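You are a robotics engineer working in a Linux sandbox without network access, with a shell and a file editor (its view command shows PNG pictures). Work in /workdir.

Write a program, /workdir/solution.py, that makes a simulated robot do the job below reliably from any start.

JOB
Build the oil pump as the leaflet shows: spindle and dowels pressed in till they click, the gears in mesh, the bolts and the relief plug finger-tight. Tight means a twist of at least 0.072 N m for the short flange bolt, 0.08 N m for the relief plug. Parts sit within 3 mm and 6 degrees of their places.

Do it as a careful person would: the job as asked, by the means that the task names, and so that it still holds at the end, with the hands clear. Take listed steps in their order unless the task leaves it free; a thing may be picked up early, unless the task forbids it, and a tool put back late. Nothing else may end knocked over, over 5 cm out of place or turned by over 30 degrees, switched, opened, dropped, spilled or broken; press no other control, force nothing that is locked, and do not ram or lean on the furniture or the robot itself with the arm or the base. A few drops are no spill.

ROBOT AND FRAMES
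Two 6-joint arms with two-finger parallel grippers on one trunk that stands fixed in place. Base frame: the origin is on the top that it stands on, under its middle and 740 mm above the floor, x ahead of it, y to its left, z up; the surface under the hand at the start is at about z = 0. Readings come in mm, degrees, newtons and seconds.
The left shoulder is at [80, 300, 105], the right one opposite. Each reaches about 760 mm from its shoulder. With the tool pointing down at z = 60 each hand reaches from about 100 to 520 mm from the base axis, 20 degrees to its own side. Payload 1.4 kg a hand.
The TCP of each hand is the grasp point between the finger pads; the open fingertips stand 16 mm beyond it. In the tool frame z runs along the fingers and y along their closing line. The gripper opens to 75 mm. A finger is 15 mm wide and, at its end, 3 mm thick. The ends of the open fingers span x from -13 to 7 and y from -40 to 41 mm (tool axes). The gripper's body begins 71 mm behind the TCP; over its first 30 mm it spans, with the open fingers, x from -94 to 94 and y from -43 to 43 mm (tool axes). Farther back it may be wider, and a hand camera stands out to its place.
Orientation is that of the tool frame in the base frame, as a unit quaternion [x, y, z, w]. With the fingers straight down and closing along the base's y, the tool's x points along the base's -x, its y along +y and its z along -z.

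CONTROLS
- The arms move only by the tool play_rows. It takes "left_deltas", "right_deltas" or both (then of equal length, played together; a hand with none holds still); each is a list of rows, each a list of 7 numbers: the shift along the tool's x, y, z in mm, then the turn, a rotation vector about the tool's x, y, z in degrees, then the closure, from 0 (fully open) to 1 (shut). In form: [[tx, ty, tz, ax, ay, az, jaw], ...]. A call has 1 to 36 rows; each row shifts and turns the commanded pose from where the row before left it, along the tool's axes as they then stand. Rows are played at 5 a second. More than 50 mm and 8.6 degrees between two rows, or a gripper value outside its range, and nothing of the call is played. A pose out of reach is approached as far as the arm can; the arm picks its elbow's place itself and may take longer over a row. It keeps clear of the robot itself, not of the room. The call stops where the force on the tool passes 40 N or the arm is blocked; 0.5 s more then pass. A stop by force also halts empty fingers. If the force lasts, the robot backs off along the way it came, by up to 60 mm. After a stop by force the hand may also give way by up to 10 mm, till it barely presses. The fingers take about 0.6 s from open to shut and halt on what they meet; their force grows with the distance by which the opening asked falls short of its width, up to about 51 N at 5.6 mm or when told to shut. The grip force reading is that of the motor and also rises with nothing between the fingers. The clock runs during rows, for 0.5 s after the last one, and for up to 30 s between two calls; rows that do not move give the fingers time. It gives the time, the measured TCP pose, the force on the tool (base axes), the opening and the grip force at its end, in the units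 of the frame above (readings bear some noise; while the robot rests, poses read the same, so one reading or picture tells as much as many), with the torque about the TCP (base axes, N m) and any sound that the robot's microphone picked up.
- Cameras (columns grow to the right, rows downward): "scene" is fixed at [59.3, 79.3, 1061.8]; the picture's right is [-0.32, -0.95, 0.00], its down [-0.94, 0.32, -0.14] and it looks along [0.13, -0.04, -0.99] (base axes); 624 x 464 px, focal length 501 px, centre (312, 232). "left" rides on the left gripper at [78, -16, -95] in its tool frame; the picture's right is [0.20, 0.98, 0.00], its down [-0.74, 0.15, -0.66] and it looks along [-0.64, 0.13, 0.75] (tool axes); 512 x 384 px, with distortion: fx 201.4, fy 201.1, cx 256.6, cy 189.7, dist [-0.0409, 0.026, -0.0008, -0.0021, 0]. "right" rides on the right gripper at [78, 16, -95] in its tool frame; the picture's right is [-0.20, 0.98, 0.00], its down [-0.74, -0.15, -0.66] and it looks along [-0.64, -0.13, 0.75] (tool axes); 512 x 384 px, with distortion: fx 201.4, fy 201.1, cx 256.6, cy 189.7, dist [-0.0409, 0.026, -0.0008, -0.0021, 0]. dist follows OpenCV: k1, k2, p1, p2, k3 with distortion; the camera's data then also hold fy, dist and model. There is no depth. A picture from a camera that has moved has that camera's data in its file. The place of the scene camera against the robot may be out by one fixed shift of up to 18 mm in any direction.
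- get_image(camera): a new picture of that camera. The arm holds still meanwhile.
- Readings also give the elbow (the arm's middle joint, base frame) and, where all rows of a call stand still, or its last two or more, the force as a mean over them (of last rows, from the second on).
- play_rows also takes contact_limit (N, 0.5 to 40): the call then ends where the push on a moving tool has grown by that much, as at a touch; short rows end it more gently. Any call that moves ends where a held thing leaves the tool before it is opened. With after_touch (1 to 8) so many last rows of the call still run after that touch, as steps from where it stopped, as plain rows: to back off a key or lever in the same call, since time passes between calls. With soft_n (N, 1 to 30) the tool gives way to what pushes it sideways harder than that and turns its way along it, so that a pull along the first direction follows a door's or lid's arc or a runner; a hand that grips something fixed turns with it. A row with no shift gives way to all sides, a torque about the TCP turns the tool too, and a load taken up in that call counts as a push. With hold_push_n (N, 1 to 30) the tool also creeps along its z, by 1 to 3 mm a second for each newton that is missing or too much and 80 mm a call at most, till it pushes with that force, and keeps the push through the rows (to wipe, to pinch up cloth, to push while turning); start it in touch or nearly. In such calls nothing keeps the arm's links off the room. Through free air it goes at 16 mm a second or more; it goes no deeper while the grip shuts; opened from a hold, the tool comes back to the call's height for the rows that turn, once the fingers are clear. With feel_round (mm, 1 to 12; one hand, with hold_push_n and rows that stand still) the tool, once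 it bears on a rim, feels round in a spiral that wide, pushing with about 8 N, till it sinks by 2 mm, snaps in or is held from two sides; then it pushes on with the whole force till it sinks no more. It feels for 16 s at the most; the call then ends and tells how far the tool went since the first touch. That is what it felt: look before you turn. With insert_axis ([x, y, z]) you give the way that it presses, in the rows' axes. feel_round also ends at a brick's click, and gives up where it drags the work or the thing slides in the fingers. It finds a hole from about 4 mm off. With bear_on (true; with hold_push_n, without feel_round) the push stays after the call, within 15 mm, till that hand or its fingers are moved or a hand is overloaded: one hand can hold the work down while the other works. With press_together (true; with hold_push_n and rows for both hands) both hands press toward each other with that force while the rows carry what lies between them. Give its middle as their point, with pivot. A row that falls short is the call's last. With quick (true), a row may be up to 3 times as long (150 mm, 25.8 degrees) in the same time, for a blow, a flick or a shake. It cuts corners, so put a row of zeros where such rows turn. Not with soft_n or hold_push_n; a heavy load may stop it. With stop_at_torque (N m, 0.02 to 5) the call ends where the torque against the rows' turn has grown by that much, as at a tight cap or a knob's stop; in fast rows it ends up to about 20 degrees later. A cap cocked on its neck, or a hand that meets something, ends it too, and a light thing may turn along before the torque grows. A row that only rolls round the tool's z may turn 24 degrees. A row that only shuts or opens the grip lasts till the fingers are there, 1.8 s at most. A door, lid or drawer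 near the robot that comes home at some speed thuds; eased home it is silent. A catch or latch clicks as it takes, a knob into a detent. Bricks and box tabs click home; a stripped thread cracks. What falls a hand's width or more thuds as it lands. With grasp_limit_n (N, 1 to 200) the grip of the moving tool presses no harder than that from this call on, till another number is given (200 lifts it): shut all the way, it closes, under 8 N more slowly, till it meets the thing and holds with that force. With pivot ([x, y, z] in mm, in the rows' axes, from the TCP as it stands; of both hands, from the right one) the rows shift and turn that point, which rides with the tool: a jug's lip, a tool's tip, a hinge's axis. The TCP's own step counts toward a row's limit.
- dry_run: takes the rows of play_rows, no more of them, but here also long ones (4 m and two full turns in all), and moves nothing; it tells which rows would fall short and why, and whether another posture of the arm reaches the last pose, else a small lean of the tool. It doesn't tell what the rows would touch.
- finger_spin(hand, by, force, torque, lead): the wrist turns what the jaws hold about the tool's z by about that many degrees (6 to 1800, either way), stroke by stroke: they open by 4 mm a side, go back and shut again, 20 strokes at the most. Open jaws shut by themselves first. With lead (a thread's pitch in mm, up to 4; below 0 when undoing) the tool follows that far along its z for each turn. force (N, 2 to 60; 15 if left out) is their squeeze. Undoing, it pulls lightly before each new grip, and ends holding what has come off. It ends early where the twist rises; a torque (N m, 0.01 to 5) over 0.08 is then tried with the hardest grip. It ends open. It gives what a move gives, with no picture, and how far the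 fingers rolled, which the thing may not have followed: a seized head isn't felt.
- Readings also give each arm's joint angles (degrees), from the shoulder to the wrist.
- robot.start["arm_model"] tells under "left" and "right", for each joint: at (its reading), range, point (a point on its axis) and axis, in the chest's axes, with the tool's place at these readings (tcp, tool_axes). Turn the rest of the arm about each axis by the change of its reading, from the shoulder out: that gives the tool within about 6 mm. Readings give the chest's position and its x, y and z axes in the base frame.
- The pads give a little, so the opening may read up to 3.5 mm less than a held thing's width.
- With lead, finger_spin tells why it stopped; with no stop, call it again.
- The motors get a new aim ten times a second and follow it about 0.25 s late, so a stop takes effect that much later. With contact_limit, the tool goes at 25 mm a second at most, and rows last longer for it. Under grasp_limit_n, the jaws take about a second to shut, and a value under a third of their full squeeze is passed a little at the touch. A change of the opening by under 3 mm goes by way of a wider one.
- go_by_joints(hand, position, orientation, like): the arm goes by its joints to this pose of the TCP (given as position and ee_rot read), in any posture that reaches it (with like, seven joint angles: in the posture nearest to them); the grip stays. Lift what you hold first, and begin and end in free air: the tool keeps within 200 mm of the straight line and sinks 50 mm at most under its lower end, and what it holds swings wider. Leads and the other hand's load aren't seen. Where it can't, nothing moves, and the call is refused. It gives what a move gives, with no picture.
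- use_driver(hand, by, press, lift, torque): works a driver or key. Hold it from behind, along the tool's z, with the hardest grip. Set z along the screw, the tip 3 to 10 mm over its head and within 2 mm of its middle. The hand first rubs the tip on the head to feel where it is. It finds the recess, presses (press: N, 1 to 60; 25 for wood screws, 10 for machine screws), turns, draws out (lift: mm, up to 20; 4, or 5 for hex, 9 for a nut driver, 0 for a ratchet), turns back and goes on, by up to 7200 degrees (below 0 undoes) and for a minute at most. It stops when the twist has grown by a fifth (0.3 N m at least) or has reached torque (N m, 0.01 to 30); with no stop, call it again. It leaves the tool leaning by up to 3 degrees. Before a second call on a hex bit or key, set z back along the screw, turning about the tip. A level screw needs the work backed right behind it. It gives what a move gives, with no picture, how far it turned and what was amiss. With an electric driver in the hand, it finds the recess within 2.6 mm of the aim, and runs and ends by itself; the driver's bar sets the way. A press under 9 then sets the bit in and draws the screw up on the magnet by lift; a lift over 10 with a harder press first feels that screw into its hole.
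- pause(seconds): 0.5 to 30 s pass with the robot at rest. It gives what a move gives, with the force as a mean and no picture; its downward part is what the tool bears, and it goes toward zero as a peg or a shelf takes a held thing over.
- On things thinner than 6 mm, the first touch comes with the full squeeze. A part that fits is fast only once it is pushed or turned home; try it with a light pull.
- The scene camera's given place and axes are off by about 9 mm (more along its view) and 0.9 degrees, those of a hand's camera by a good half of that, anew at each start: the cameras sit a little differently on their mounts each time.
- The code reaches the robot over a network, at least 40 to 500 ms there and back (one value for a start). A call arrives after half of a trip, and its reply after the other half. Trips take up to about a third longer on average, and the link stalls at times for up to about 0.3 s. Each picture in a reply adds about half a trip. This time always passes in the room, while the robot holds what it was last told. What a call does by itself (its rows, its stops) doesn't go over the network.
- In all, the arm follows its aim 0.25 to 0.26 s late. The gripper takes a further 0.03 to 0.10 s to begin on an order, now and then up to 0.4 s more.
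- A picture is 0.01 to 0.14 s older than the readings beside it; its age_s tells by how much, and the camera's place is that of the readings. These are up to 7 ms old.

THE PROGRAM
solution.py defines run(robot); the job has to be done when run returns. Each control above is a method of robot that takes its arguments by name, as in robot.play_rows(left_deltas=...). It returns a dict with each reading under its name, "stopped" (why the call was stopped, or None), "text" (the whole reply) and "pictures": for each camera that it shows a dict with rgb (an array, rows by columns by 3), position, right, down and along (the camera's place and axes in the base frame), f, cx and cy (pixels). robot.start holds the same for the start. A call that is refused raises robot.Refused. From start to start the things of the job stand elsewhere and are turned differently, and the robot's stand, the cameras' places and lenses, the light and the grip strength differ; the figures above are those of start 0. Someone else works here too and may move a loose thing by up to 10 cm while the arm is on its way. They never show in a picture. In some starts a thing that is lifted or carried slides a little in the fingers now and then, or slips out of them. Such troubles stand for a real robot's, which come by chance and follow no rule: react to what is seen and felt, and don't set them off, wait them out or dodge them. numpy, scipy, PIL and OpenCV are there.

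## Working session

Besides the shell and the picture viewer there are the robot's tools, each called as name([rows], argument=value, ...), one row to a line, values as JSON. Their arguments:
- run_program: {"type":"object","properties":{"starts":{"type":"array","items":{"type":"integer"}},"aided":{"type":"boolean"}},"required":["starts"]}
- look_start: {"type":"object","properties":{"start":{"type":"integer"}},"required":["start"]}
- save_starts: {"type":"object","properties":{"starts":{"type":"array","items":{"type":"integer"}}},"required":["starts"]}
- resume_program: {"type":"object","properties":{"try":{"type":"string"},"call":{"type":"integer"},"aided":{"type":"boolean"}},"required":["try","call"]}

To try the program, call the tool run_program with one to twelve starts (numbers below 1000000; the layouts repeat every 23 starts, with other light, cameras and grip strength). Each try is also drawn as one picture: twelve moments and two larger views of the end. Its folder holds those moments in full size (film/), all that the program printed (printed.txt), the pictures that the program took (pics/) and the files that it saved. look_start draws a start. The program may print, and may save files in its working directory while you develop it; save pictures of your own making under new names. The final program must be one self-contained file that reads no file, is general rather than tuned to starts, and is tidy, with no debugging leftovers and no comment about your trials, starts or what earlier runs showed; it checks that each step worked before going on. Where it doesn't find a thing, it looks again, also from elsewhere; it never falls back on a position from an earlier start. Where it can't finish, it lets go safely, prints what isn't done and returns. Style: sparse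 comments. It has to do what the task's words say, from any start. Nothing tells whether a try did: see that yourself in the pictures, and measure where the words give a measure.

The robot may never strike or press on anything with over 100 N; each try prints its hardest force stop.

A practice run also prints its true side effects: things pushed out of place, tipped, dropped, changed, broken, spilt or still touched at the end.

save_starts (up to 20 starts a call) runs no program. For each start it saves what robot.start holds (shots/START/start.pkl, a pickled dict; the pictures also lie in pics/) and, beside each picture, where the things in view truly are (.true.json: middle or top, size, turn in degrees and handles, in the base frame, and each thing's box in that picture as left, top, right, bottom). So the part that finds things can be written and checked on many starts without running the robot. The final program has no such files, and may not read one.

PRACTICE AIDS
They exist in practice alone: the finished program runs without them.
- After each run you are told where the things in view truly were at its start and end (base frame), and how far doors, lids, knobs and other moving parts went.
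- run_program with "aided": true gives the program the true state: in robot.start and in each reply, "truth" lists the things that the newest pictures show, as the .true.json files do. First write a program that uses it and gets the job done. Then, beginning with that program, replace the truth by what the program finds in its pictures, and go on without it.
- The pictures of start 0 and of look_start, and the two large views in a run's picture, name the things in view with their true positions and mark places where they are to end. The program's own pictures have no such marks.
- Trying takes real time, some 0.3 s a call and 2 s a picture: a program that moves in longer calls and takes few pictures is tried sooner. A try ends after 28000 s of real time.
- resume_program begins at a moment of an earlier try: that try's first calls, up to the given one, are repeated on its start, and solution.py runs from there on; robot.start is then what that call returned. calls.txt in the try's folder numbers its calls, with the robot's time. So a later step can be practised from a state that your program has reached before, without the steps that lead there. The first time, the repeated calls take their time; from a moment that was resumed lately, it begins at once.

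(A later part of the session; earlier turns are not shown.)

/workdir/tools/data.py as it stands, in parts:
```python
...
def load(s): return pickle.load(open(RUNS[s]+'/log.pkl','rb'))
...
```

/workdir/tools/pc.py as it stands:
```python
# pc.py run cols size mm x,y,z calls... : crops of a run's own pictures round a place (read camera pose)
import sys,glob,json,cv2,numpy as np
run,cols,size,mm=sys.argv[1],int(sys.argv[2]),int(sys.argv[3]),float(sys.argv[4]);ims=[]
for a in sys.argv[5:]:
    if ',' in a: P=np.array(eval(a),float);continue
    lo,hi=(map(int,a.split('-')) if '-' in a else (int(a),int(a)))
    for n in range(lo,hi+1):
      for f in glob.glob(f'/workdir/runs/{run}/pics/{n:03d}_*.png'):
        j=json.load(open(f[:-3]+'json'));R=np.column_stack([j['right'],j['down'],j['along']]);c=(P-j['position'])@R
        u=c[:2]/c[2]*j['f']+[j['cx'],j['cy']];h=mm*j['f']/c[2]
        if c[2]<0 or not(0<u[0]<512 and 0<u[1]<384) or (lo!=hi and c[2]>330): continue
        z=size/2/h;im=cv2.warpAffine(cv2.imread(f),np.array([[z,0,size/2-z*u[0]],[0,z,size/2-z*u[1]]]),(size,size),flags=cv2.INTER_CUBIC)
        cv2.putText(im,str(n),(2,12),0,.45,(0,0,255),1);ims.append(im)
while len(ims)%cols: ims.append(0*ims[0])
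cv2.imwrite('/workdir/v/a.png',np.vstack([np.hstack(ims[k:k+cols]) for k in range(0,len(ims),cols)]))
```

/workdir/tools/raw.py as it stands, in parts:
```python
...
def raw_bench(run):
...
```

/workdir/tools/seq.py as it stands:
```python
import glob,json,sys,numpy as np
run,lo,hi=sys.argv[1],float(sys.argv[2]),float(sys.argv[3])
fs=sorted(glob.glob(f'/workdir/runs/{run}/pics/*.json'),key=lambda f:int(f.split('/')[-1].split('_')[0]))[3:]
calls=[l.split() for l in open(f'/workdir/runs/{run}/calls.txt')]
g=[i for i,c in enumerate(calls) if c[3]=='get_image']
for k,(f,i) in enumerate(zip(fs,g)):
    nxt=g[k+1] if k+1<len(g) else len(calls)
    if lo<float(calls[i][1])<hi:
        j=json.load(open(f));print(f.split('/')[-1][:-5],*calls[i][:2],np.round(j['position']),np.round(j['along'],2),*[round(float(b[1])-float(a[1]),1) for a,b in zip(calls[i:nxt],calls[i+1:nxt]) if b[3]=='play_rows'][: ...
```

```bash
cd /workdir/tools; (for r in 124 126 130 132; do python -c "
exec(open('raw.py').read())
B=raw_bench('033_start$r')" > /tmp/rb$r.log 2>&1 & done) ; python seq.py 033_start132 80 700 | cut -c1-150; echo; python seq.py 033_start130 400 760 | cut -c1-130; nproc
```

```text
080_left 66 110.5 [348. 348. 185.] [-0.14 -0.65 -0.75] 1.2 3.6 1.0 2.4 2.4
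090_left 74 122.5 [395.  60. 205.] [-0.57 -0.35 -0.74] 1.6 1.6
094_left 78 126.6 [379. -40. 170.] [-0.58 -0.35 -0.74] 2.9 1.4 1.4 1.6 1.7 1.0 1.0 2.0 5.4
108_left 89 146.4 [-52.  54. 195.] [ 0.59  0.24 -0.77] 1.2 3.6 1.0 2.2 1.0 6.0
119_left 98 163.4 [220.  86. 221.] [-0.66 -0.1  -0.74] 4.8
122_left 101 170.1 [-93. 250. 224.] [ 0.41 -0.51 -0.75] 1.6
125_left 104 172.0 [-150.  187.  227.] [ 0.58 -0.27 -0.77] 1.0 6.2
132_left 109 188.5 [ 56.  74. 209.] [-0.4   0.21 -0.89] 5.6 4.0 1.0 2.5 6.2
142_left 117 212.2 [325. 339. 225.] [-0.05 -0.13 -0.99] 4.5 1.2 1.4 1.2 1.0 1.0 2.3 2.6
153_left 127 228.6 [383. 161. 189.] [-0.12  0.63 -0.76] 3.2 3.4 2.0 1.0 2.3 4.6 3.4 2.2 1.2 1.5 1.2 1.0 1.0 2.0 7.8 1.6 5.3
179_right 149 280.3 [  5. -77. 222.] [ 0.65 -0.11 -0.76] 2.5
182_right 152 283.3 [  76. -201.  223.] [ 0.35  0.53 -0.77] 3.2
185_right 155 286.8 [ 250. -158.  220.] [-0.53  0.39 -0.76] 1.8
189_right 158 302.1 [ 257. -189.  135.] [-0.72  0.61 -0.34] 1.2 3.8 1.0 2.4 1.4
198_right 166 318.2 [ 236. -180.  148.] [-0.54  0.77 -0.34] 4.1 1.2 1.2 1.4 1.0 1.0 1.0 2.3 7.8 1.4 5.3
213_left 180 352.6 [ 46. -71. 193.] [ 0.6   0.22 -0.77] 1.2 3.4 2.4 2.0 1.0 2.2 3.8 3.4 2.2 1.4 1.4 1.0 1.0 2.1 2.8
234_left 199 391.9 [247.  73. 220.] [-0.58 -0.35 -0.73] 3.8
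237_left 202 396.5 [ 42. 120. 220.] [ 0.45 -0.49 -0.75] 1.2
240_left 205 398.0 [ 50. 126. 219.] [ 0.41 -0.53 -0.74] 1.8
244_left 208 414.3 [ 29. 143. 135.] [ 0.58 -0.75 -0.32] 2.2 3.4 2.0 1.0 2.3 1.7 3.4 2.4 2.2 1.5 1.4 1.0 1.0 1.0 2.0 7.6 5.7
268_right 230 463.4 [-16. -89. 221.] [ 0.65 -0.06 -0.75] 2.7
271_right 233 466.3 [  65. -205.  224.] [ 0.31  0.56 -0.77] 3.2
274_right 236 469.9 [ 236. -147.  221.] [-0.56  0.34 -0.76] 7.9 2.1 0.8 6.8
286_right 247 510.2 [  56. -143.  190.] [ 0.45  0.46 -0.77] 6.8 5.8 3.5 2.0 1.0 2.2 4.0 3.4 2.2 1.4 1.4 1.0 1.0 2.1 7.8 5.6
310_right 269 569.4 [-16. -86. 220.] [ 0.65 -0.06 -0.76] 2.6
313_right 272 572.3 [  65. -206.  223.] [ 0.3   0.56 -0.77] 3.2
316_right 275 575.8 [ 236. -147.  222.] [-0.55  0.34 -0.76] 7.9 2.0 6.1
323_left 281 608.8 [  22. -109.  196.] [ 0.61  0.18 -0.77] 3.8 3.5 2.0 1.0 2.3 2.6 2.4 3.4 2.2 1.4 1.4 1.0 1.0 2.0 4.0
346_left 303 651.5 [228. 110. 221.] [-0.59 -0.33 -0.74] 2.6
349_left 306 654.5 [111. 192. 220.] [ 0.01 -0.68 -0.73] 2.0
352_left 309 656.9 [  5. 228. 222.] [ 0.38 -0.55 -0.75] 1.8
356_left 312 673.2 [ 40. 110. 191.] [ 0.5  -0.44 -0.75] 6.6 7.8 1.6 3.4 2.1 1.0 2.4 3.6 3.4 2.3 1.4 1.4 1.0 1.0 2.0 1.6

238_left 204 406.1 [263. 304. 222.] [ 0.71 -0.07 -0.7 ] 1.9 2.0
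242_left 208 411.5 [278. 202. 178.] [ 0.72 -0.09 -0.69] 3.1 2.6 2.7 2.6 1.8 1.3 3.4 1.7 1.6 1.5 1.2 1.2 1.3 1.8
259_left 223 439.6 [279. 202. 181.] [ 0.71 -0.09 -0.7 ] 2.6
262_left 226 443.4 [ 76. 115. 184.] [ 0.65 -0.29 -0.71] 1.5 4.0 2.6 2.6 1.8 2.4 2.6 1.5 3.6
276_left 239 468.9 [331. 365. 223.] [ 0.1  -0.66 -0.74] 3.4
279_left 242 473.2 [194. 248. 212.] [ 0.72 -0.04 -0.69] 3.4
282_left 245 477.5 [295. 101. 224.] [ 0.16  0.64 -0.75] 3.1 3.0 2.2 1.7 1.2 1.4 1.8 3.9
294_left 256 500.6 [362. 325. 222.] [ 0.02 -0.67 -0.74] 3.4
297_left 259 504.9 [213. 225. 212.] [ 0.71 -0.12 -0.69] 3.4
300_left 262 509.1 [297.  67. 224.] [ 0.23  0.61 -0.76] 4.0 1.8 8.0 1.0
308_right 269 530.9 [ 365. -474.  319.] [-0.15 -0.04 -0.99] 3.0
311_right 272 535.4 [ 263. -232.  361.] [ 0.25  0.13 -0.96] 7.0
315_right 275 543.9 [ 274. -266.  293.] [ 0.11 -0.26 -0.96] 2.2
318_right 278 547.5 [ 305. -130.  321.] [-0.15  0.12 -0.98] 1.9
321_right 281 550.8 [229. -58. 300.] [ 0.11 -0.1  -0.99] 2.0 1.8
325_right 285 555.4 [ 357. -101.  329.] [-0.17 -0.1  -0.98] 3.1
328_right 288 559.9 [ 380. -477.  290.] [-0.31  0.34 -0.89] 2.3
331_right 291 563.5 [ 243. -457.  353.] [ 0.16 -0.09 -0.98] 2.6 8.0 1.5
338_left 297 583.1 [180. 162. 217.] [-0.25 -0.68 -0.69] 8.0
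341_left 300 592.0 [248. 482. 227.] [-0.63  0.22 -0.74] 7.7
344_left 303 600.6 [290. 177. 217.] [-0.04 -0.71 -0.71] 5.6
348_left 306 607.1 [243.  66. 228.] [ 0.12  0.62 -0.77] 4.8
351_left 309 612.8 [223. 487. 227.] [ 0.34 -0.56 -0.76] 2.8
354_left 312 616.5 [132. 527. 222.] [ 0.7   0.07 -0.72] 4.5
357_left 315 621.8 [282. -17. 219.] [ 0.61  0.31 -0.73] 2.0
360_left 318 624.6 [328.  94. 216.] [ 0.41  0.54 -0.73] 2.2
363_left 321 627.7 [282. 315. 213.] [ 0.67  0.28 -0.69] 3.5
366_left 324 632.0 [444. 383. 220.] [-0.17  0.66 -0.73] 3.2 7.1
372_right 329 650.0 [  52. -162.  222.] [ 0.46  0.48 -0.74] 3.0
375_right 332 654.0 [ 339. -174.  224.] [-0.26  0.6  -0.76] 4.5
378_right 335 659.3 [ 146. -176.  220.] [ 0.63 -0.22 -0.75] 2.2
381_right 338 662.4 [ 141. -360.  221.] [ 0.64 -0.07 -0.76] 3.6
384_right 341 666.8 [ 437. -191.  224.] [-0.03  0.66 -0.75] 2.0
387_right 344 669.7 [ 460. -334.  222.] [-0.16  0.62 -0.77] 2.8
391_right 347 673.4 [ 333. -467.  222.] [ 0.43  0.47 -0.77] 7.0 1.9 8.0 1.0
398_right 354 702.5 [ 349. -488.  327.] [-0.21 -0.08 -0.97] 3.0
401_right 357 707.0 [ 264. -232.  336.] [ 0.12  0.03 -0.99] 7.5
405_right 360 716.5 [ 281. -266.  301.] [ 0.06 -0.32 -0.95] 2.5
408_right 363 720.5 [ 273. -123.  322.] [ 0.09  0.15 -0.98] 1.8
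411_right 366 723.8 [232. -53. 278.] [ 0.07 -0.15 -0.99] 2.0 2.1
415_right 370 728.8 [ 388. -118.  315.] [-0.19 -0.11 -0.98] 2.8
418_right 373 733.0 [ 388. -452.  304.] [-0.28  0.26 -0.92] 2.3
421_right 376 736.8 [ 241. -465.  353.] [ 0.18 -0.1  -0.98] 2.7 8.0 1.3
428_left 382 755.8 [167. 167. 215.] [-0.19 -0.7  -0.69] 7.5
2
```

View /workdir/runs/033_start132/film.png

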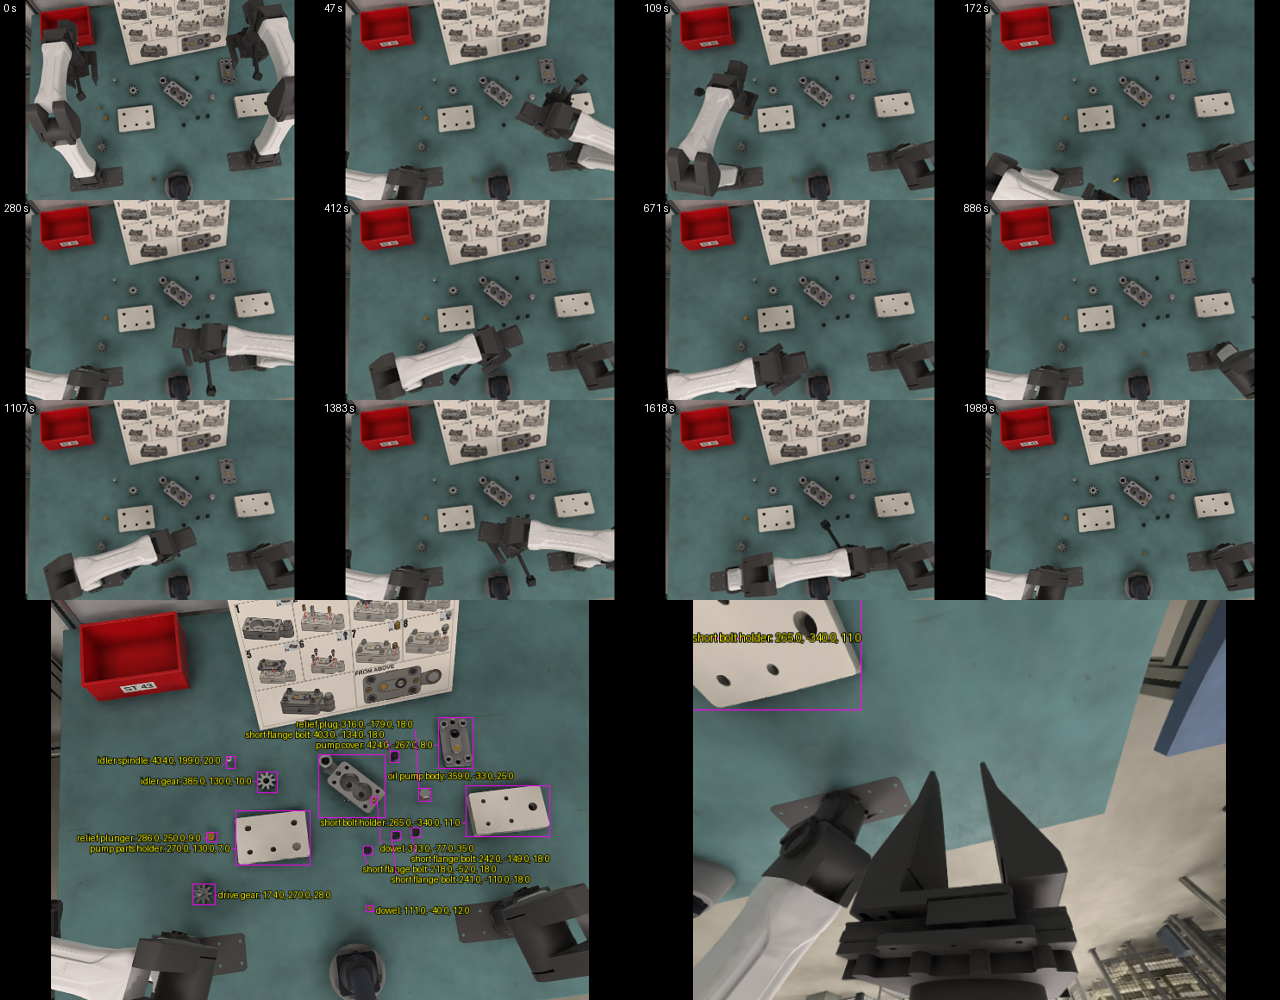

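View /workdir/runs/033_start124/film.png

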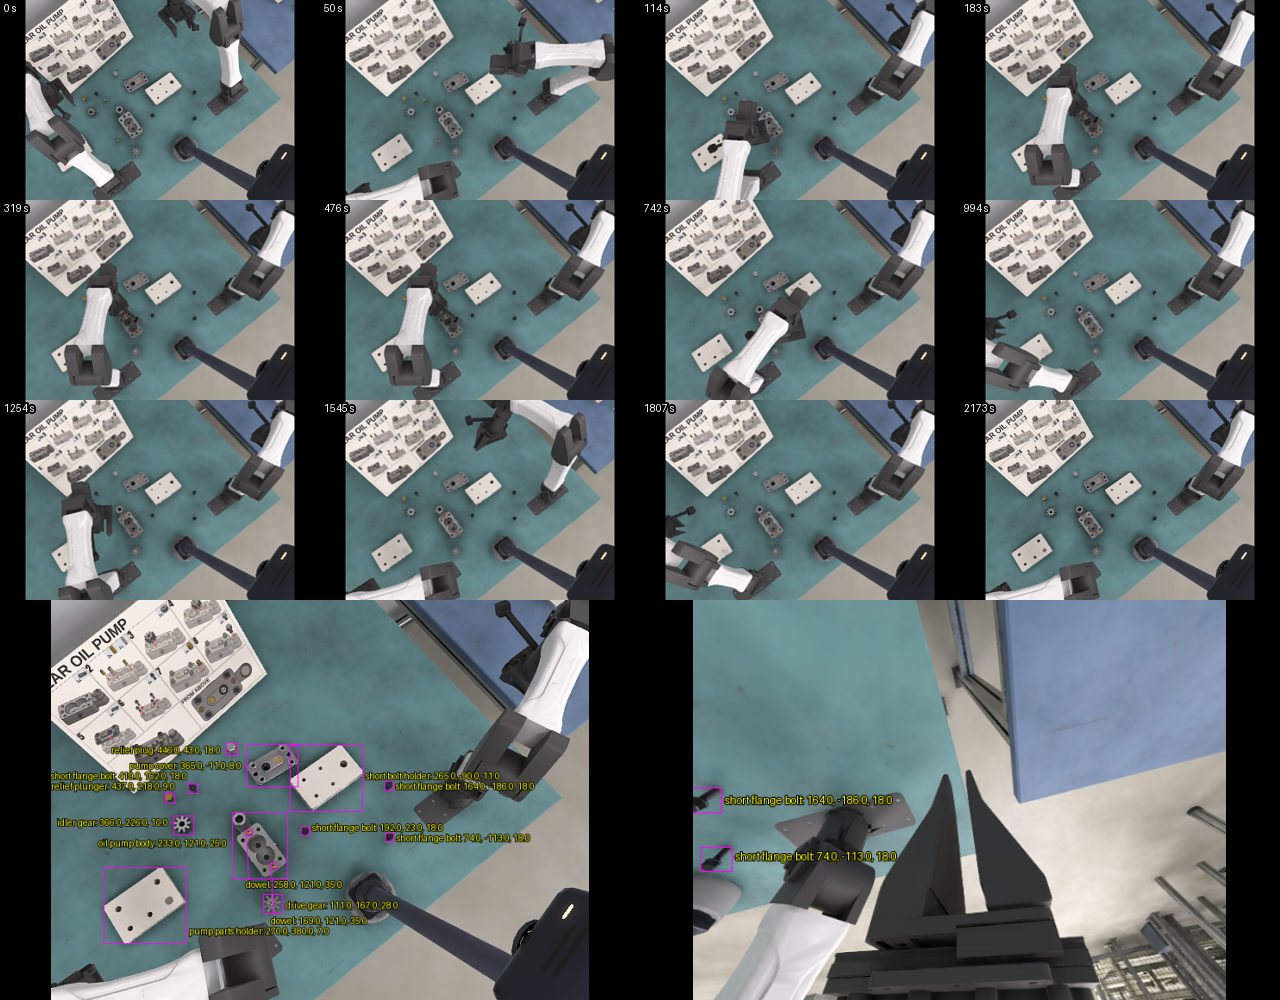

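```bash
cd /workdir/tools; python pc.py 033_start130 4 300 95 345,215,25 259 276 279 282 294 297 300 344; cp ../v/a.png ../v/c130.png; python pc.py 033_start132 8 170 28 28,88,10 108 45,100,8 119 122 125 132 350,300,10 153 111,-40,10 179 182 185 189 213 234 237 240 244 268 271 274 286 310 313 316 323 346 349 352 356; cp ../v/a.png ../v/c132.png; python seq.py 033_start124 170 700 | cut -c1-100; awk '$2>180 && $2<560' ../runs/033_start124/calls.txt | tr '\n' ';' | sed 's/play_rows/p/g; s/dry_run/D/g; s/get_image/I/g; s/ s / /g'; cat ../src/b_room.py
```

```text
262_left 226 481.5 [337. 460. 345.] [ 0.03  0.02 -1.  ] 5.7
265_left 229 488.5 [284. 270. 312.] [ 0.1   0.34 -0.93] 2.2
268_left 232 492.0 [253. 108. 315.] [-0.06 -0.06 -1.  ] 1.8
271_left 235 495.2 [380. 100. 312.] [-0.14  0.2  -0.97] 2.6
274_left 238 499.2 [402. 466. 291.] [-0.27 -0.27 -0.92] 2.3 7.9
280_right 243 510.9 [ 359. -464.  330.] [ 0.06  0.01 -1.  ] 2.7
283_right 246 515.0 [ 266. -242.  323.] [ 0.09 -0.02 -1.  ] 7.1
286_right 249 523.5 [ 271. -290.  279.] [ 0.02 -0.3  -0.95] 2.2
289_right 252 527.0 [ 272. -130.  340.] [ 0.1   0.1  -0.99] 2.1
293_right 255 530.3 [ 372. -112.  269.] [-0.31 -0.21 -0.93] 3.0
296_right 258 534.8 [ 357. -524.  345.] [-0.13  0.24 -0.96] 1.7
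299_right 261 537.8 [ 239. -481.  304.] [ 0.07  0.01 -1.  ] 2.4 7.9 1.8
306_left 267 559.2 [236. 127. 227.] [-0.47 -0.47 -0.75] 5.9
309_left 270 565.6 [ 42. 417. 220.] [ 0.34  0.61 -0.71] 4.3
312_left 273 570.4 [135.  72. 216.] [ 0.71 -0.08 -0.7 ] 3.7
315_left 276 574.5 [326. 328. 228.] [-0.16 -0.61 -0.77] 5.9
318_left 279 580.9 [251. 230. 214.] [ 0.1  0.7 -0.7] 3.5
321_left 282 584.9 [143. 555. 226.] [ 0.64 -0.07 -0.76] 4.3
325_left 285 589.6 [316. -48. 222.] [ 0.47  0.5  -0.73] 1.9
328_left 288 592.0 [328. 100. 216.] [ 0.43  0.55 -0.71] 4.2
331_left 291 596.7 [396. 490. 230.] [ 0.18 -0.6  -0.78] 5.0
334_left 294 602.3 [373. 316. 213.] [ 0.1   0.71 -0.7 ] 3.6 6.8
340_right 299 627.9 [  44. -155.  216.] [ 0.46  0.55 -0.7 ] 2.2
343_right 302 630.7 [ 298. -180.  219.] [-0.05  0.68 -0.73] 2.1
346_right 305 633.3 [ 298. -334.  223.] [-0.02  0.66 -0.76] 5.9
349_right 308 639.6 [ 290. -227.  219.] [-0.09 -0.68 -0.73] 3.1
352_right 311 643.2 [313.  45. 221.] [ 0.48 -0.48 -0.74] 3.9
355_right 314 647.5 [ 355. -323.  218.] [ 0.38  0.56 -0.73] 2.3
358_right 317 650.3 [ 289. -404.  216.] [ 0.68  0.15 -0.72] 6.1 1.6 3.5
365_left 323 671.4 [388. 128. 307.] [-0.2   0.15 -0.97] 2.7
368_left 326 675.3 [379. 481. 320.] [-0.18 -0.3  -0.94] 2.3 1.6 7.9
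374_right 332 688.4 [ 385. -454.  308.] [-0.05  0.05 -1.  ] 2.7
377_right 335 692.1 [ 269. -243.  326.] [ 0.02  0.03 -1.  ] 6.9
109 180.1 p;110 181.9 p;111 182.7 D;112 182.9 D;113 183.1 D;114 183.3 D;115 184.4 D;116 184.6 D;117 184.8 D;118 184.9 D;119 185.8 D;120 186.3 D;121 186.5 D;122 186.7 D;123 188.1 D;124 188.7 D;125 189.3 D;126 189.8 D;127 191.4 D;128 191.6 D;129 191.8 D;130 192.0 D;131 194.3 D;132 195.1 D;133 195.6 D;134 196.2 D;135 198.1 D;136 198.3 D;137 198.5 D;138 198.7 D;139 201.4 D;140 201.9 D;141 202.4 D;142 202.6 D;143 205.3 D;144 205.9 D;145 206.5 D;146 206.7 D;147 209.7 D;148 210.3 D;149 210.8 D;150 211.0 D;151 214.0 D;152 214.8 D;153 215.3 D;154 215.5 D;155 220.9 D;156 221.1 D;157 221.3 D;158 221.5 D;159 227.4 D;160 227.5 D;161 227.7 D;162 227.9 D;163 234.6 D;164 234.8 D;165 235.0 D;166 235.2 D;167 242.6 D;168 243.3 D;169 243.8 D;170 244.0 D;171 255.6 D;172 256.3 D;173 256.8 D;174 256.9 D;175 268.4 D;176 269.0 D;177 269.5 D;178 269.6 D;179 280.9 D;180 281.5 D;181 281.9 D;182 282.1 D;183 294.4 D;184 294.9 D;185 295.4 D;186 295.6 D;187 306.6 D;188 307.1 D;189 307.6 D;190 307.7 D;191 319.4 D;192 319.9 D;193 320.4 D;194 320.6 D;195 332.1 D;196 332.6 D;197 333.1 D;198 333.3 D;199 344.8 D;200 345.4 D;201 345.9 D;202 346.1 D;203 363.3 D;204 363.5 D;205 363.6 D;206 363.8 D;207 380.5 D;208 381.3 D;209 381.8 D;210 382.0 D;211 399.1 D;212 399.6 D;213 400.4 D;214 400.9 D;215 421.6 D;216 422.2 D;217 422.6 D;218 422.8 D;219 443.8 D;220 444.4 D;221 444.9 D;222 445.4 D;223 476.5 p;224 477.2 D;225 481.3 p;226 481.5 I;227 482.6 D;228 488.3 p;229 488.5 I;230 489.6 D;231 491.8 p;232 492.0 I;233 493.2 D;234 495.0 p;235 495.2 I;236 496.4 D;237 499.0 p;238 499.2 I;239 499.5 D;240 501.8 p;241 502.9 D;242 510.8 p;243 510.9 I;244 512.1 D;245 514.8 p;246 515.0 I;247 516.3 D;248 523.4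 p;249 523.5 I;250 524.6 D;251 526.8 p;252 527.0 I;253 528.1 D;254 530.2 p;255 530.3 I;256 531.6 D;257 534.6 p;258 534.8 I;259 535.9 D;260 537.6 p;261 537.8 I;262 538.1 D;263 540.5 p;264 549.3 D;265 557.2 p;266 559.0 p;267 559.2 I;268 559.6 D;

# ---------------------------------------------------- obstacles and routes

def arm_spheres(side, opening, load=()):
    """Rows of link number, centre in that link's frame and radius."""
    half, off = opening / 2, (-16 if side == "left" else 16)
    rows = [(0, 0, 0, -75, 39), (0, 18, 0, -20, 46)]
    rows += [(1, 0, 0, z, 33) for z in (20, 60, 105, 155, 205)] + [(1, 0, 0, 264, 52), (2, -55, 0, 55, 48)]
    rows += [(2, -60, 0, z, 34) for z in (110, 155, 200)] + [(3, 0, 0, 0, 42), (3, -62, 0, 68, 38)]
    rows += [(6, -44, 0, -166, 36), (6, -44, 0, -125, 36), (6, -44, 0, -95, 40)]
    rows += [(6, 86, off, -103, 19), (6, 55, off, -108, 12), (6, 25, off / 2, -112, 12)]
    for s in (-1, 1):
        rows += [(5, 136, off + s * 11, 69, 15)]
        rows += [(6, -62, s * 30, -82, 25), (6, -20, s * 30, -80, 22), (6, -55, s * (half + 32), -66, 20),
                 (6, -28, s * (half + 20), -52, 20), (6, -4, s * (half + 13), -54, 14)]
        for z, back, radius in ((14, -9, 2), (6, -15, 2.5), (-4, -22, 3.5), (-16, -32, 5), (-32, -46, 9)):
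            rows += [(6, x, s * (half + radius - 0.5), z, radius) for x in np.linspace(back + radius, 6.5 - radius, 3)]
    return np.array(rows + [(6, *sphere) for sphere in load], float)


def sphere_centres(side, joints, spheres):
    frames = link_frames(side, joints)[..., spheres[:, 0].astype(int), :, :]
    return np.einsum("...ij,...j->...i", frames[..., :3, :3], spheres[:, 1:4]) + frames[..., :3, 3]


def outside(a, b):
    """The distance from the overlap of two shapes at right angles, given those from each."""
    return np.hypot(np.maximum(a, 0), np.maximum(b, 0)) + np.minimum(np.maximum(a, b), 0)


def slab_distance(points, slabs):
    """Each slab is the inverse of its middle's pose and its half sizes with the corners' radius."""
    poses, sizes = (np.array(column) for column in zip(*slabs))
    local = np.tensordot(points, poses[:, :3, :3], (-1, -1)) + poses[:, :3, 3]
    x, y, z = np.moveaxis(abs(local) - sizes[:, :3], -1, 0)
    return outside(outside(x + sizes[:, 3], y + sizes[:, 3]) - sizes[:, 3], z).min(-1)


def sphere_gap(a, radii_a, b, radii_b):
    return (length(a[..., :, None, :] - b[..., None, :, :]) - radii_a[:, None] - radii_b).min((-1, -2))


def leaflet_distance(points, pose):
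    """The pose is the middle of the leaflet's foot line, with y pointing behind it."""
    x, y, z = np.moveaxis(apply(inverse(pose), points), -1, 0)
    return outside(abs(x) - 215, np.maximum(0.42 * z - 0.907 * y - 4, z - 270))


class Room:
    """What one arm has to keep clear of."""

    def __init__(self, model, spheres, other, slabs, leaflet=None, walls=(), floor=0.0):
        self.model, self.spheres, self.other, self.slabs = model, spheres, other, slabs
        self.leaflet, self.walls, self.floor = leaflet, walls, floor

    def clearance(self, joints):
        points, radii = self.model.centres(joints, self.spheres), self.spheres[:, 4]
        trunk, hand, moving = self.spheres[:, 0] <= 1, self.spheres[:, 0] == 6, self.spheres[:, 0] >= 1
        outer = points[..., moving, :]
        gaps = [outer[..., 2] - np.where(radii[moving] < 4, self.floor, max(self.floor, 0)), slab_distance(outer, self.slabs)]
        gaps += [offset - outer[..., :2] @ normal for normal, offset in self.walls]
        if self.leaflet is not None:
            gaps.append(leaflet_distance(outer, self.leaflet))
        own = sphere_gap(points[..., hand, :], radii[hand], points[..., trunk, :], radii[trunk])
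        return np.min([(np.min(gaps, 0) - radii[moving]).min(-1), 0.5 * own + 1, 0.6 * sphere_gap(points, radii, *self.other)], 0)

    def passable(self, a, b, margin):
        steps = np.linspace(a, b, 3 + int(abs(b - a).max() / (2.5 * DEG)))
        gaps = self.clearance(steps)
        away = np.minimum(gaps[0] + abs(steps - a).max(1) * 20, gaps[-1] + abs(steps - b).max(1) * 20)
        return bool((gaps >= np.minimum(margin, away - 2)).all())

    def route(self, start, goal, margin, random):
        """Postures from start to goal with clear straight joint moves between them, or None."""
        if self.passable(start, goal, margin):
            return [start, goal]
        spread = np.array([14, 16, 22, 22, 12, 35]) * DEG
        vias = start + (goal - start) * random.random((500, 1))
        vias += random.normal(size=(500, 6)) * spread * random.uniform(0.3, 1.5, (500, 1))
        vias = np.clip(vias, JOINT_LOW + 5 * DEG, JOINT_HIGH - 4 * DEG)
        vias = vias[(self.clearance(vias) > margin) & (vias[:, 2] > 30 * DEG)]
        vias = vias[np.argsort(length((vias - start) / spread) + length((vias - goal) / spread))][:120]
        first, last = [], []
        for via in vias:
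            ends = self.passable(start, via, margin), self.passable(via, goal, margin)
            if all(ends):
                return [start, via, goal]
            first += [via] * ends[0]
            last += [via] * ends[1]
        for a, b in itertools.product(first[:12], last[:12]):
            if self.passable(a, b, margin):
                return [start, a, b, goal]
        return None
```

View /workdir/v/c130.png

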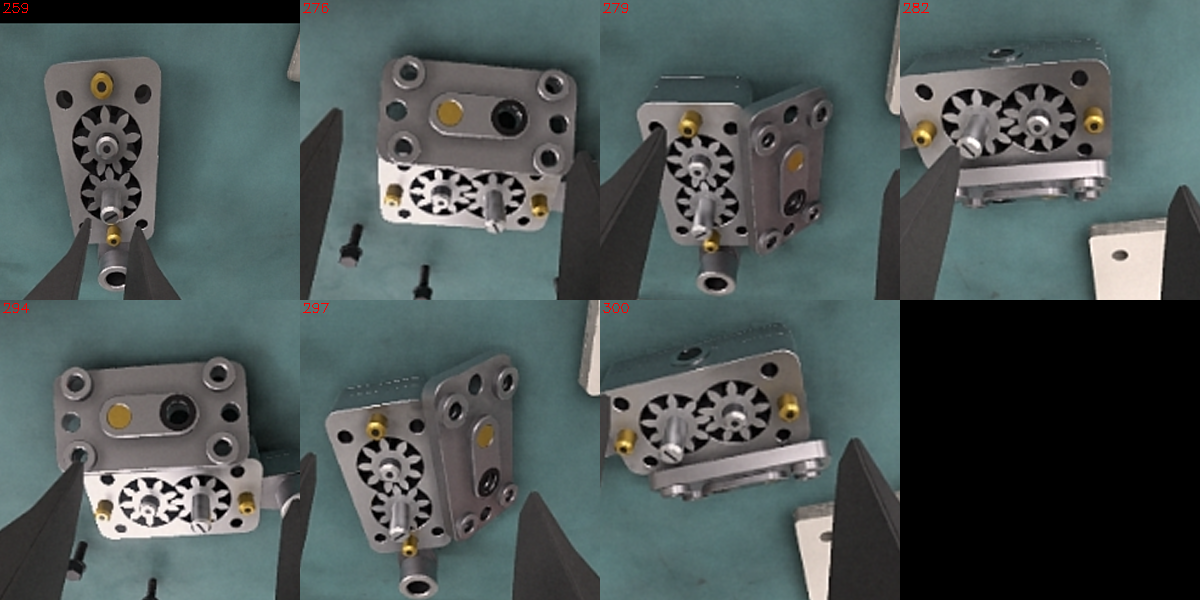

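View /workdir/v/c132.png

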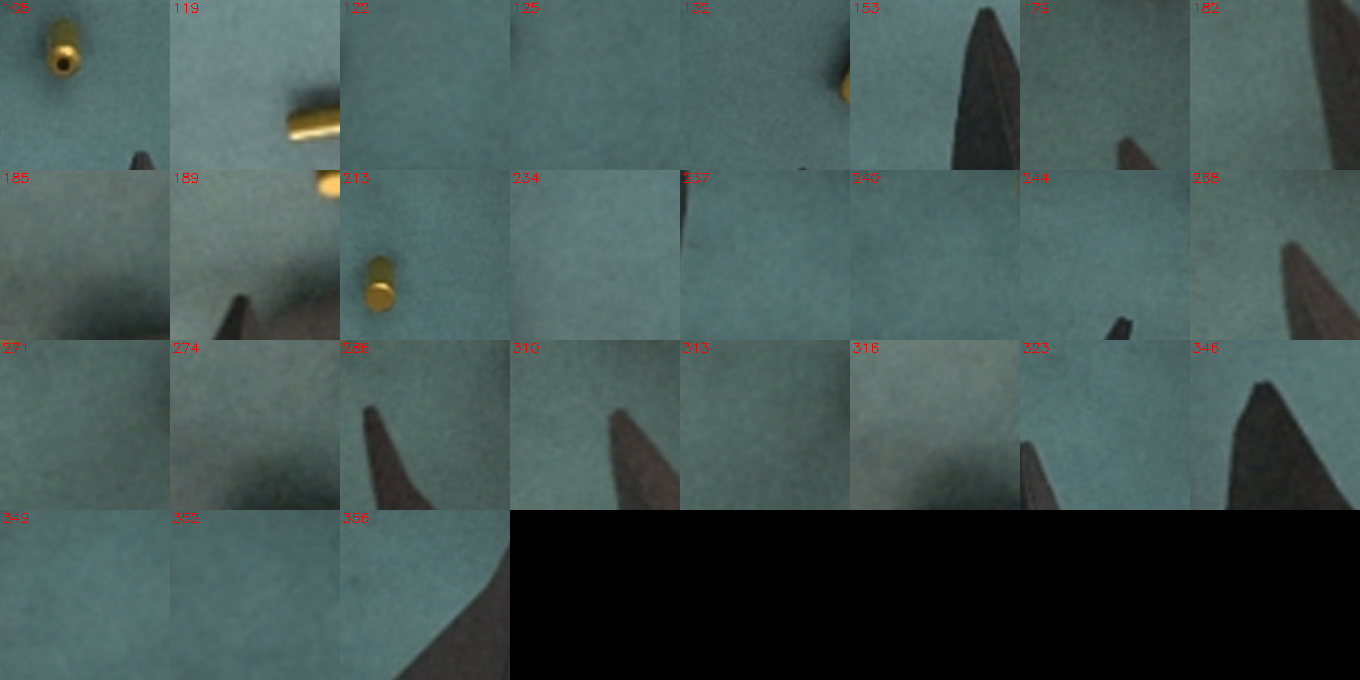

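```bash
cd /workdir/tools; cat /tmp/rb1*.log; ls /tmp/rb_033*; cat > blob.py <<'E'
import sys,glob,json,cv2,numpy as np
run=sys.argv[1];lo,hi=map(int,sys.argv[2:4]);ims=[]
for f in sorted(glob.glob(f'/workdir/runs/{run}/pics/*.png'),key=lambda f:int(f.split('/')[-1].split('_')[0])):
    n=int(f.split('/')[-1].split('_')[0])
    if not lo<=n<=hi: continue
    j=json.load(open(f[:-3]+'json'));R=np.column_stack([j['right'],j['down'],j['along']]);im=cv2.imread(f);b,g,r=np.moveaxis(im.astype(float),-1,0)
    m=((r>b*1.25+5)&(g>b*1.15+4)).astype(np.uint8);c,l,st,ce=cv2.connectedComponentsWithStats(m);best=None
    for k in range(1,c):
        if st[k,4]<12: continue
        d=R@[(ce[k,0]-j['cx'])/j['f'],(ce[k,1]-j['cy'])/j['f'],1];P=j['position']+d*(8-j['position'][2])/d[2]
        known=[(286,250),(313,-77),(424,-267),(408,-266)]
        if d[2]<-.2 and min(np.hypot(*(P[:2]-q)) for q in known)>45 and -20<P[0]<480:
            s=np.hypot(ce[k,0]-256,ce[k,1]-150)
            if best is None or s<best[0]: best=(s,ce[k],P)
    if best is None: continue
    u=best[1];z=4.;S=150;o=cv2.warpAffine(im,np.array([[z,0,S/2-z*u[0]],[0,z,S/2-z*u[1]]]),(S,S),flags=cv2.INTER_CUBIC)
    cv2.putText(o,'%d%s %d,%d'%(n,f.split('_')[-1][0],*best[2][:2]),(2,12),0,.42,(0,0,255),1);ims.append(o)
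cols=9
while len(ims)%cols: ims.append(0*ims[0])
cv2.imwrite('/workdir/v/a.png',np.vstack([np.hstack(ims[k:k+cols]) for k in range(0,len(ims),cols)]))
E
python blob.py 033_start132 108 480; cat ../src/g_parts.py | sed -n 1,150p; sed -n 90,140p ../exp/harness.py
```

```text
# ------------------------------------------------------------------ things

MAT, STEEL, BLACK, GOLD, BLUE, COPPER, FLANK, MIRROR, FACE = range(9)


def circle(radius):
    angles = np.arange(0, 360, 20) * DEG
    return radius * np.column_stack([np.cos(angles), np.sin(angles)])


def hexagon(flats):
    angles = np.arange(30, 360, 60) * DEG
    return flats / math.sqrt(3) * np.column_stack([np.cos(angles), np.sin(angles)])


def gear_outline():
    half = np.array([[-11.0, 2.0, 0], [-15.3, 2.5, 0], [-19.2, 0.7, 0]])
    tooth = np.vstack([half, half[::-1] * [1, -1, 1]])
    return np.vstack([tooth @ rot_z(k * TOOTH).T for k in range(9)])[:, :2]


def oblong(half_x, half_y):
    return box_corners((-half_x, -half_y), (half_x, half_y))


def leaflet_edges():
    edges = Edges([(x, 0, 0) for x in range(-200, 201, 16)], [(0, -1, 0)] * 26, SOLID)
    for s, z in itertools.product((-1, 1), np.repeat([12, 39, 66, 99], 3)):
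        edges += Edges([(s * 210, 0.463 * z, z)], [(s, 0, 0)], BRIGHT, [(0, 0.42, 0.907)])
    return edges


def holes(places, z, radius):
    return [ring(x, y, z, radius, DARK) for x, y in places]


def pocket(x, y):
    rim = ring(x, y, 34, 19.65, ANY, 2.5)
    return rim[rim.points[:, 0] * np.sign(x) > 2]


def centre_dot(height):
    across = 3.2 * ring(0, 0, 0, 1, DARK).normals[:6]
    return Edges(0 * across + height * UP, 0 * across + UP, DARK, across)


def groove(height, radius):
    line = ring(0, 0, height, radius, DARK)
    return Edges(line.points, line.normals, DARK, 0 * line.points + 1.7 * UP)


class Kind:
    """A sort of thing: slices from its foot up, each with two heights, an outline and materials.

    The top of a large thing is given by its rim and the holes in it.
    The ends of a pin differ only by a dark mark, whose tangents lead off it."""

    def __init__(self, name, slices, count=1, period=None, tilts=(0,), top=(), mark=None):
        self.name, self.slices, self.count, self.period = name, slices, count, period
        self.tilts, self.top, self.mark = tilts, top, mark
        self.edges = sum(top[1:], top[0]) if top else None
        self.height = slices[-1][1]
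        self.materials = {material for piece in slices for material in piece[3:]}
        self.hulls = [np.vstack([np.column_stack([outline, np.full(len(outline), z)]) for z in (low, high)])
                      for low, high, outline, *_ in slices]
        self.corners = np.vstack(self.hulls)
        self.box = box_corners(self.corners.min(0), self.corners.max(0))
        self.radius = length(self.corners - self.height / 2 * UP).max()
        self.centre = np.average([hull.mean(0) for hull in self.hulls], 0, [np.ptp(hull, axis=0).prod() for hull in self.hulls])

    def middle(self, pose):
        return apply(pose, self.height / 2 * UP)

    def resting(self, place, yaw=0.0, tilt=0.0):
        """The pose with the middle over a place and the lowest point level with it."""
        pose = frame(rotation=rot_z(yaw) @ rot([0, tilt, 0])) @ frame(-self.height / 2 * UP)
        return shifted(pose, place - apply(pose, self.corners)[:, 2].min() * UP)

    def slabs(self, pose):
        slabs = []
        for hull in self.hulls:
            middle, half = hull.mean(0), np.ptp(hull, axis=0) / 2
            radius = length((hull - middle)[:, :2]).max()
            sizes = (*half, 5) if len(hull) == 8 else (radius, radius, half[2], radius)
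            slabs.append((inverse(pose @ frame(middle)), sizes))
        return slabs

    def draw(self, labels, pixels, eye_height):
        ends = np.cumsum([2 * len(outline) for _, _, outline, _, _ in self.slices])[:-1]
        pieces = zip(self.slices, np.split(np.rint(np.clip(pixels, -3000, 3000) * 8).astype(np.int32), ends))
        for (low, high, _, side, face), rims in sorted(pieces, key=lambda piece: -abs(piece[0][0] + piece[0][1] - 2 * eye_height)):
            under, over = np.split(rims, 2)
            convex = [rims[::6].copy(), *np.hstack([under.reshape(9, 6, 2), over.reshape(9, 6, 2)])] if len(over) == 54 else [rims]
            for points in convex:
                cv2.fillConvexPoly(labels, cv2.convexHull(points), side, shift=3)
            if not low < eye_height < high:
                cv2.fillPoly(labels, [over if eye_height > high else under], face, shift=3)

    def silhouette(self, view, pose):
        """Those rims of the slices that bound the part's picture; the pose leads into the camera's frame."""
        points, normals = [], []
        for rim in (half for hull in self.hulls for half in np.split(hull, 2)):
            for a, b in zip(rim, np.roll(rim, -1, 0)):
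                count = math.ceil(length(b - a) / 1.3)
                points += [a + (b - a) * (k + 0.5) / count for k in range(count)]
                normals += [unit(np.cross(b - a, UP))] * count
        rims, drawn = Edges(points, normals, ANY), np.zeros(np.multiply(view.size[::-1], 4), np.uint8)
        self.draw(drawn, 4 * view.pixels(apply(pose, self.corners)), inverse(pose)[2, 3])
        pixels, outwards = rims.in_picture(view, pose)
        return rims[sample(drawn, 4 * (pixels + np.array([0.45, 1.2, 2.2])[:, None, None] * outwards)).max(0) == 0]


TOOTH, FLAT = 40 * DEG, 60 * DEG
BOLT_HOLES, DOWEL_HOLES = [(-39, -20), (39, 20), (-39, 20), (39, -20)], [(-44.5, 0), (44.5, 0)]
IDLER_AXIS, DRIVE_AXIS, TOWER_AXIS = (-16, 0), (16, 0), (78, 0)

DOWEL = Kind("dowel", [(0, 1.2, circle(3.8), GOLD, GOLD), (1.2, 21.8, circle(5), GOLD, GOLD),
                       (21.8, 23, circle(3.8), GOLD, GOLD)], 2, tilts=(0, 90), mark=centre_dot(23))
SPINDLE = Kind("spindle", [(0, 1.2, circle(4.6), MIRROR, FACE), (1.2, 38.3, circle(6), MIRROR, FACE),
                           (38.3, 40, circle(4.4), STEEL, FACE)], tilts=(0, 90), mark=centre_dot(40))
IDLER = Kind("idler gear", [(0, 19.9, gear_outline(), FLANK, FACE), (19.9, 20, circle(6.2), FLANK, FLANK)],
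             period=TOOTH, tilts=(0, 90))
DRIVE = Kind("drive gear", [(0, 10.3, circle(6), FLANK, FACE), (10.3, 30.3, gear_outline(), FLANK, FACE),
                            (30.3, 55.8, circle(6), MIRROR, FACE), (55.8, 56.5, circle(5), STEEL, FACE)],
             period=TOOTH, tilts=(0, 90, 40, 116))
BOLT = Kind("bolt", [(0, 25, circle(4), BLACK, BLACK), (25, 27, circle(8.5), BLACK, BLACK),
                     (27, 36, hexagon(13), BLACK, BLACK)], 4, FLAT, (0, 80, 180))
PLUNGER = Kind("plunger", [(0, 17.3, circle(8), GOLD, GOLD), (17.3, 18, circle(7), GOLD, GOLD)],
               tilts=(0, 90), mark=groove(7, 8))
PLUG = Kind("relief plug", [(0, 15, circle(6), BLUE, BLUE), (15, 23, circle(8), MIRROR, STEEL),
                            (23, 24.5, circle(12), COPPER, COPPER), (24.5, 36.5, hexagon(19), STEEL, FACE)],
            period=FLAT, tilts=(0, 76, 180))
SMALL, GEARS = (DOWEL, SPINDLE, IDLER, DRIVE, BOLT, PLUNGER, PLUG), (IDLER, DRIVE)

TOWER_BORE = ring(*TOWER_AXIS, 49.2, 8.5, DARK)
BODY = Kind("pump body", [(0, 34, oblong(54, 29)), (0, 30, oblong(12, 14) + (66, 0)), (0, 49.5, circle(15) + TOWER_AXIS)],
            top=[rounded_rim(54, 29, 34, 9, SOLID), *holes(BOLT_HOLES, 34, 4.15), *holes(DOWEL_HOLES, 34, 5.15),
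                 pocket(*IDLER_AXIS), pocket(*DRIVE_AXIS), TOWER_BORE])
COVER = Kind("cover", [(0, 15, oblong(54, 29))], period=2 * math.pi,
             top=[rounded_rim(54, 29, 9.4, 9.4, SOLID), *holes(BOLT_HOLES, 14.4, 4.55), *holes(DOWEL_HOLES, 9.6, 5.2),
                  ring(*IDLER_AXIS, 14.5, 6.2, BRASS), ring(*DRIVE_AXIS, 15.4, 9.9, DARK)])
BOLT_RACK = Kind("bolt holder", [(0, 22, oblong(72, 42))],
                 top=[rounded_rim(72, 42, 22, 5.5, BRIGHT), *holes([(48, 0)], 22, 8.45),
                      *holes([(-46, 23), (0, 23), (-46, -23), (0, -23)], 22, 4.35)])
PARTS_RACK = Kind("parts holder", [(0, 14, oblong(70, 46))],
                  top=[rounded_rim(70, 46, 14, 5.5, BRIGHT), *holes([(46, -25)], 14, 8.4),
                       *holes([(-46, 23), (46, 23)], 14, 6.35), *holes([(-46, -25), (0, -25)], 14, 5.35)])
RACKS = BOLT_RACK, PARTS_RACK
    resume = _G.get('RESUME')
    spy = _Spy(robot, int(resume.split('_')[-1]) if resume else 0)
    _trace(Job, 'fit', 'take_head', 'set_down', 'pick_up', 'choose_grasp', 'finish', 'confirm', 'insert', 'shift_body')
    _trace(Bench, *[n for n in ('locate', 'measure_load', 'read_teeth', 'shows_fitted', 'take_in', 'find_again', 'find_stray') if hasattr(Bench, n)])
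    _trace(Descent, 'wiggle', 'tap', 'slide_in', 'press_in'); _trace(Screwing, 'run_down', 'tighten')
    Job.PATIENCE = _G.get('PATIENCE', Job.PATIENCE)
    if _G.get('NOSCREW'):
        Screwing.run_down = lambda s: s.stroke(0, 22.5, 3, quick=True)
        Screwing.tighten = lambda s: s.arm.play([s.arm.aim(s.tool(s.yaw)), s.handling.release])
    init, insist, look, bearings = Job.__init__, Job.insist, Rig.look, Rig.get_bearings
    def init_(self, r):
        global _JOB
        init(self, r); _JOB = self
        if resume:
            self.__dict__.update(_loads(open(resume, 'rb').read()).__dict__)
            self.rig.robot, self.rig.readings = r, {**self.rig.readings, **r.start}
    def insist_(self, step):
        if self.done >= _G.get('UPTO', 99): raise Stuck('practice ends here')
        open('state_%d_%d' % (self.done, spy.n), 'wb').write(_state()); _log('=== STEP', self.done, step.kind.name, 'call', spy.n)
        if self.done in _G.get('SKIP', ()): return
        spy.drop = None
        if spy.random.random() < _G.get('DROPS', 0): spy.drop = int(spy.random.choice([0, 0, 0, 0, 0, 1, 2, 3]))
        spy.left = _G.get('REDROP', {}).get(self.done, 0)
        try: insist(self, step)
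        except Stuck:
            if 'DROPS' not in _G: raise
            _log('PRINT GAVE UP', step.kind.name); self.finish()
        except Exception: _log('CRASH', _tb.format_exc()); raise
        if _G.get('BORE') and self.done in (5, 10):
            try:
                self.draw_back(); rig = self.rig; place = apply(self.bench.body().pose, (*TOWER_AXIS, 0))
                for lean, z, yaw, arm in itertools.product((18, 10), (190, 210), np.arange(0, 360, 20) * DEG, rig.arms):
                    tool = hand_down((0, 0, 0), yaw, lean * DEG); tool = shifted(tool, place + z * UP - (tool @ arm.model.mount)[:3, 3])
                    q = arm.model.posture(tool, 0, 3)
                    if q is not None and rig.room(arm, 75).clearance(q) > 16 and apply(tool, TIP)[2] > 76:
                        rig.park(rig.other(arm)); rig.travel(arm, q); rig.look(arm); _log('BORE', self.done, spy.n); break
            except Trouble: pass
    def look_(self, arm):
        v = look(self, arm); p = dict(spy.picture['pictures'][arm.side]); p['rgb'] = cv2.imencode('.png', np.asarray(p['rgb'], np.uint8))[1]
        _pk.dump(dict(n=spy.n, side=arm.side, picture=p, truth=spy.picture.get('truth'), state=_state()), looks); looks.flush(); return v
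    pick = Job.pick_up
    def pick_(self, step):
        things = self.bench.all(step.kind)
        if spy.left and things and all(t.tilt() < 0.2 and not t.vague for t in things): spy.left -= 1; spy.drop = int(spy.random.choice([0, 0, 0, 1]))
        return pick(self, step)
    Job.pick_up = pick_; spy.left = 0
    def bearings_(self):
        if not resume: bearings(self)
        _log('THINGS', ' '.join(_brief(t) for t in self.bench.things), 'MISSING', [k.name for k in SMALL + LARGE if self.bench.missing(k)])
    Job.__init__, Job.insist, Rig.look, Rig.get_bearings = init_, insist_, look_, bearings_
    try: _run(spy)ls: cannot access '/tmp/rb_033*': No such file or directory
```

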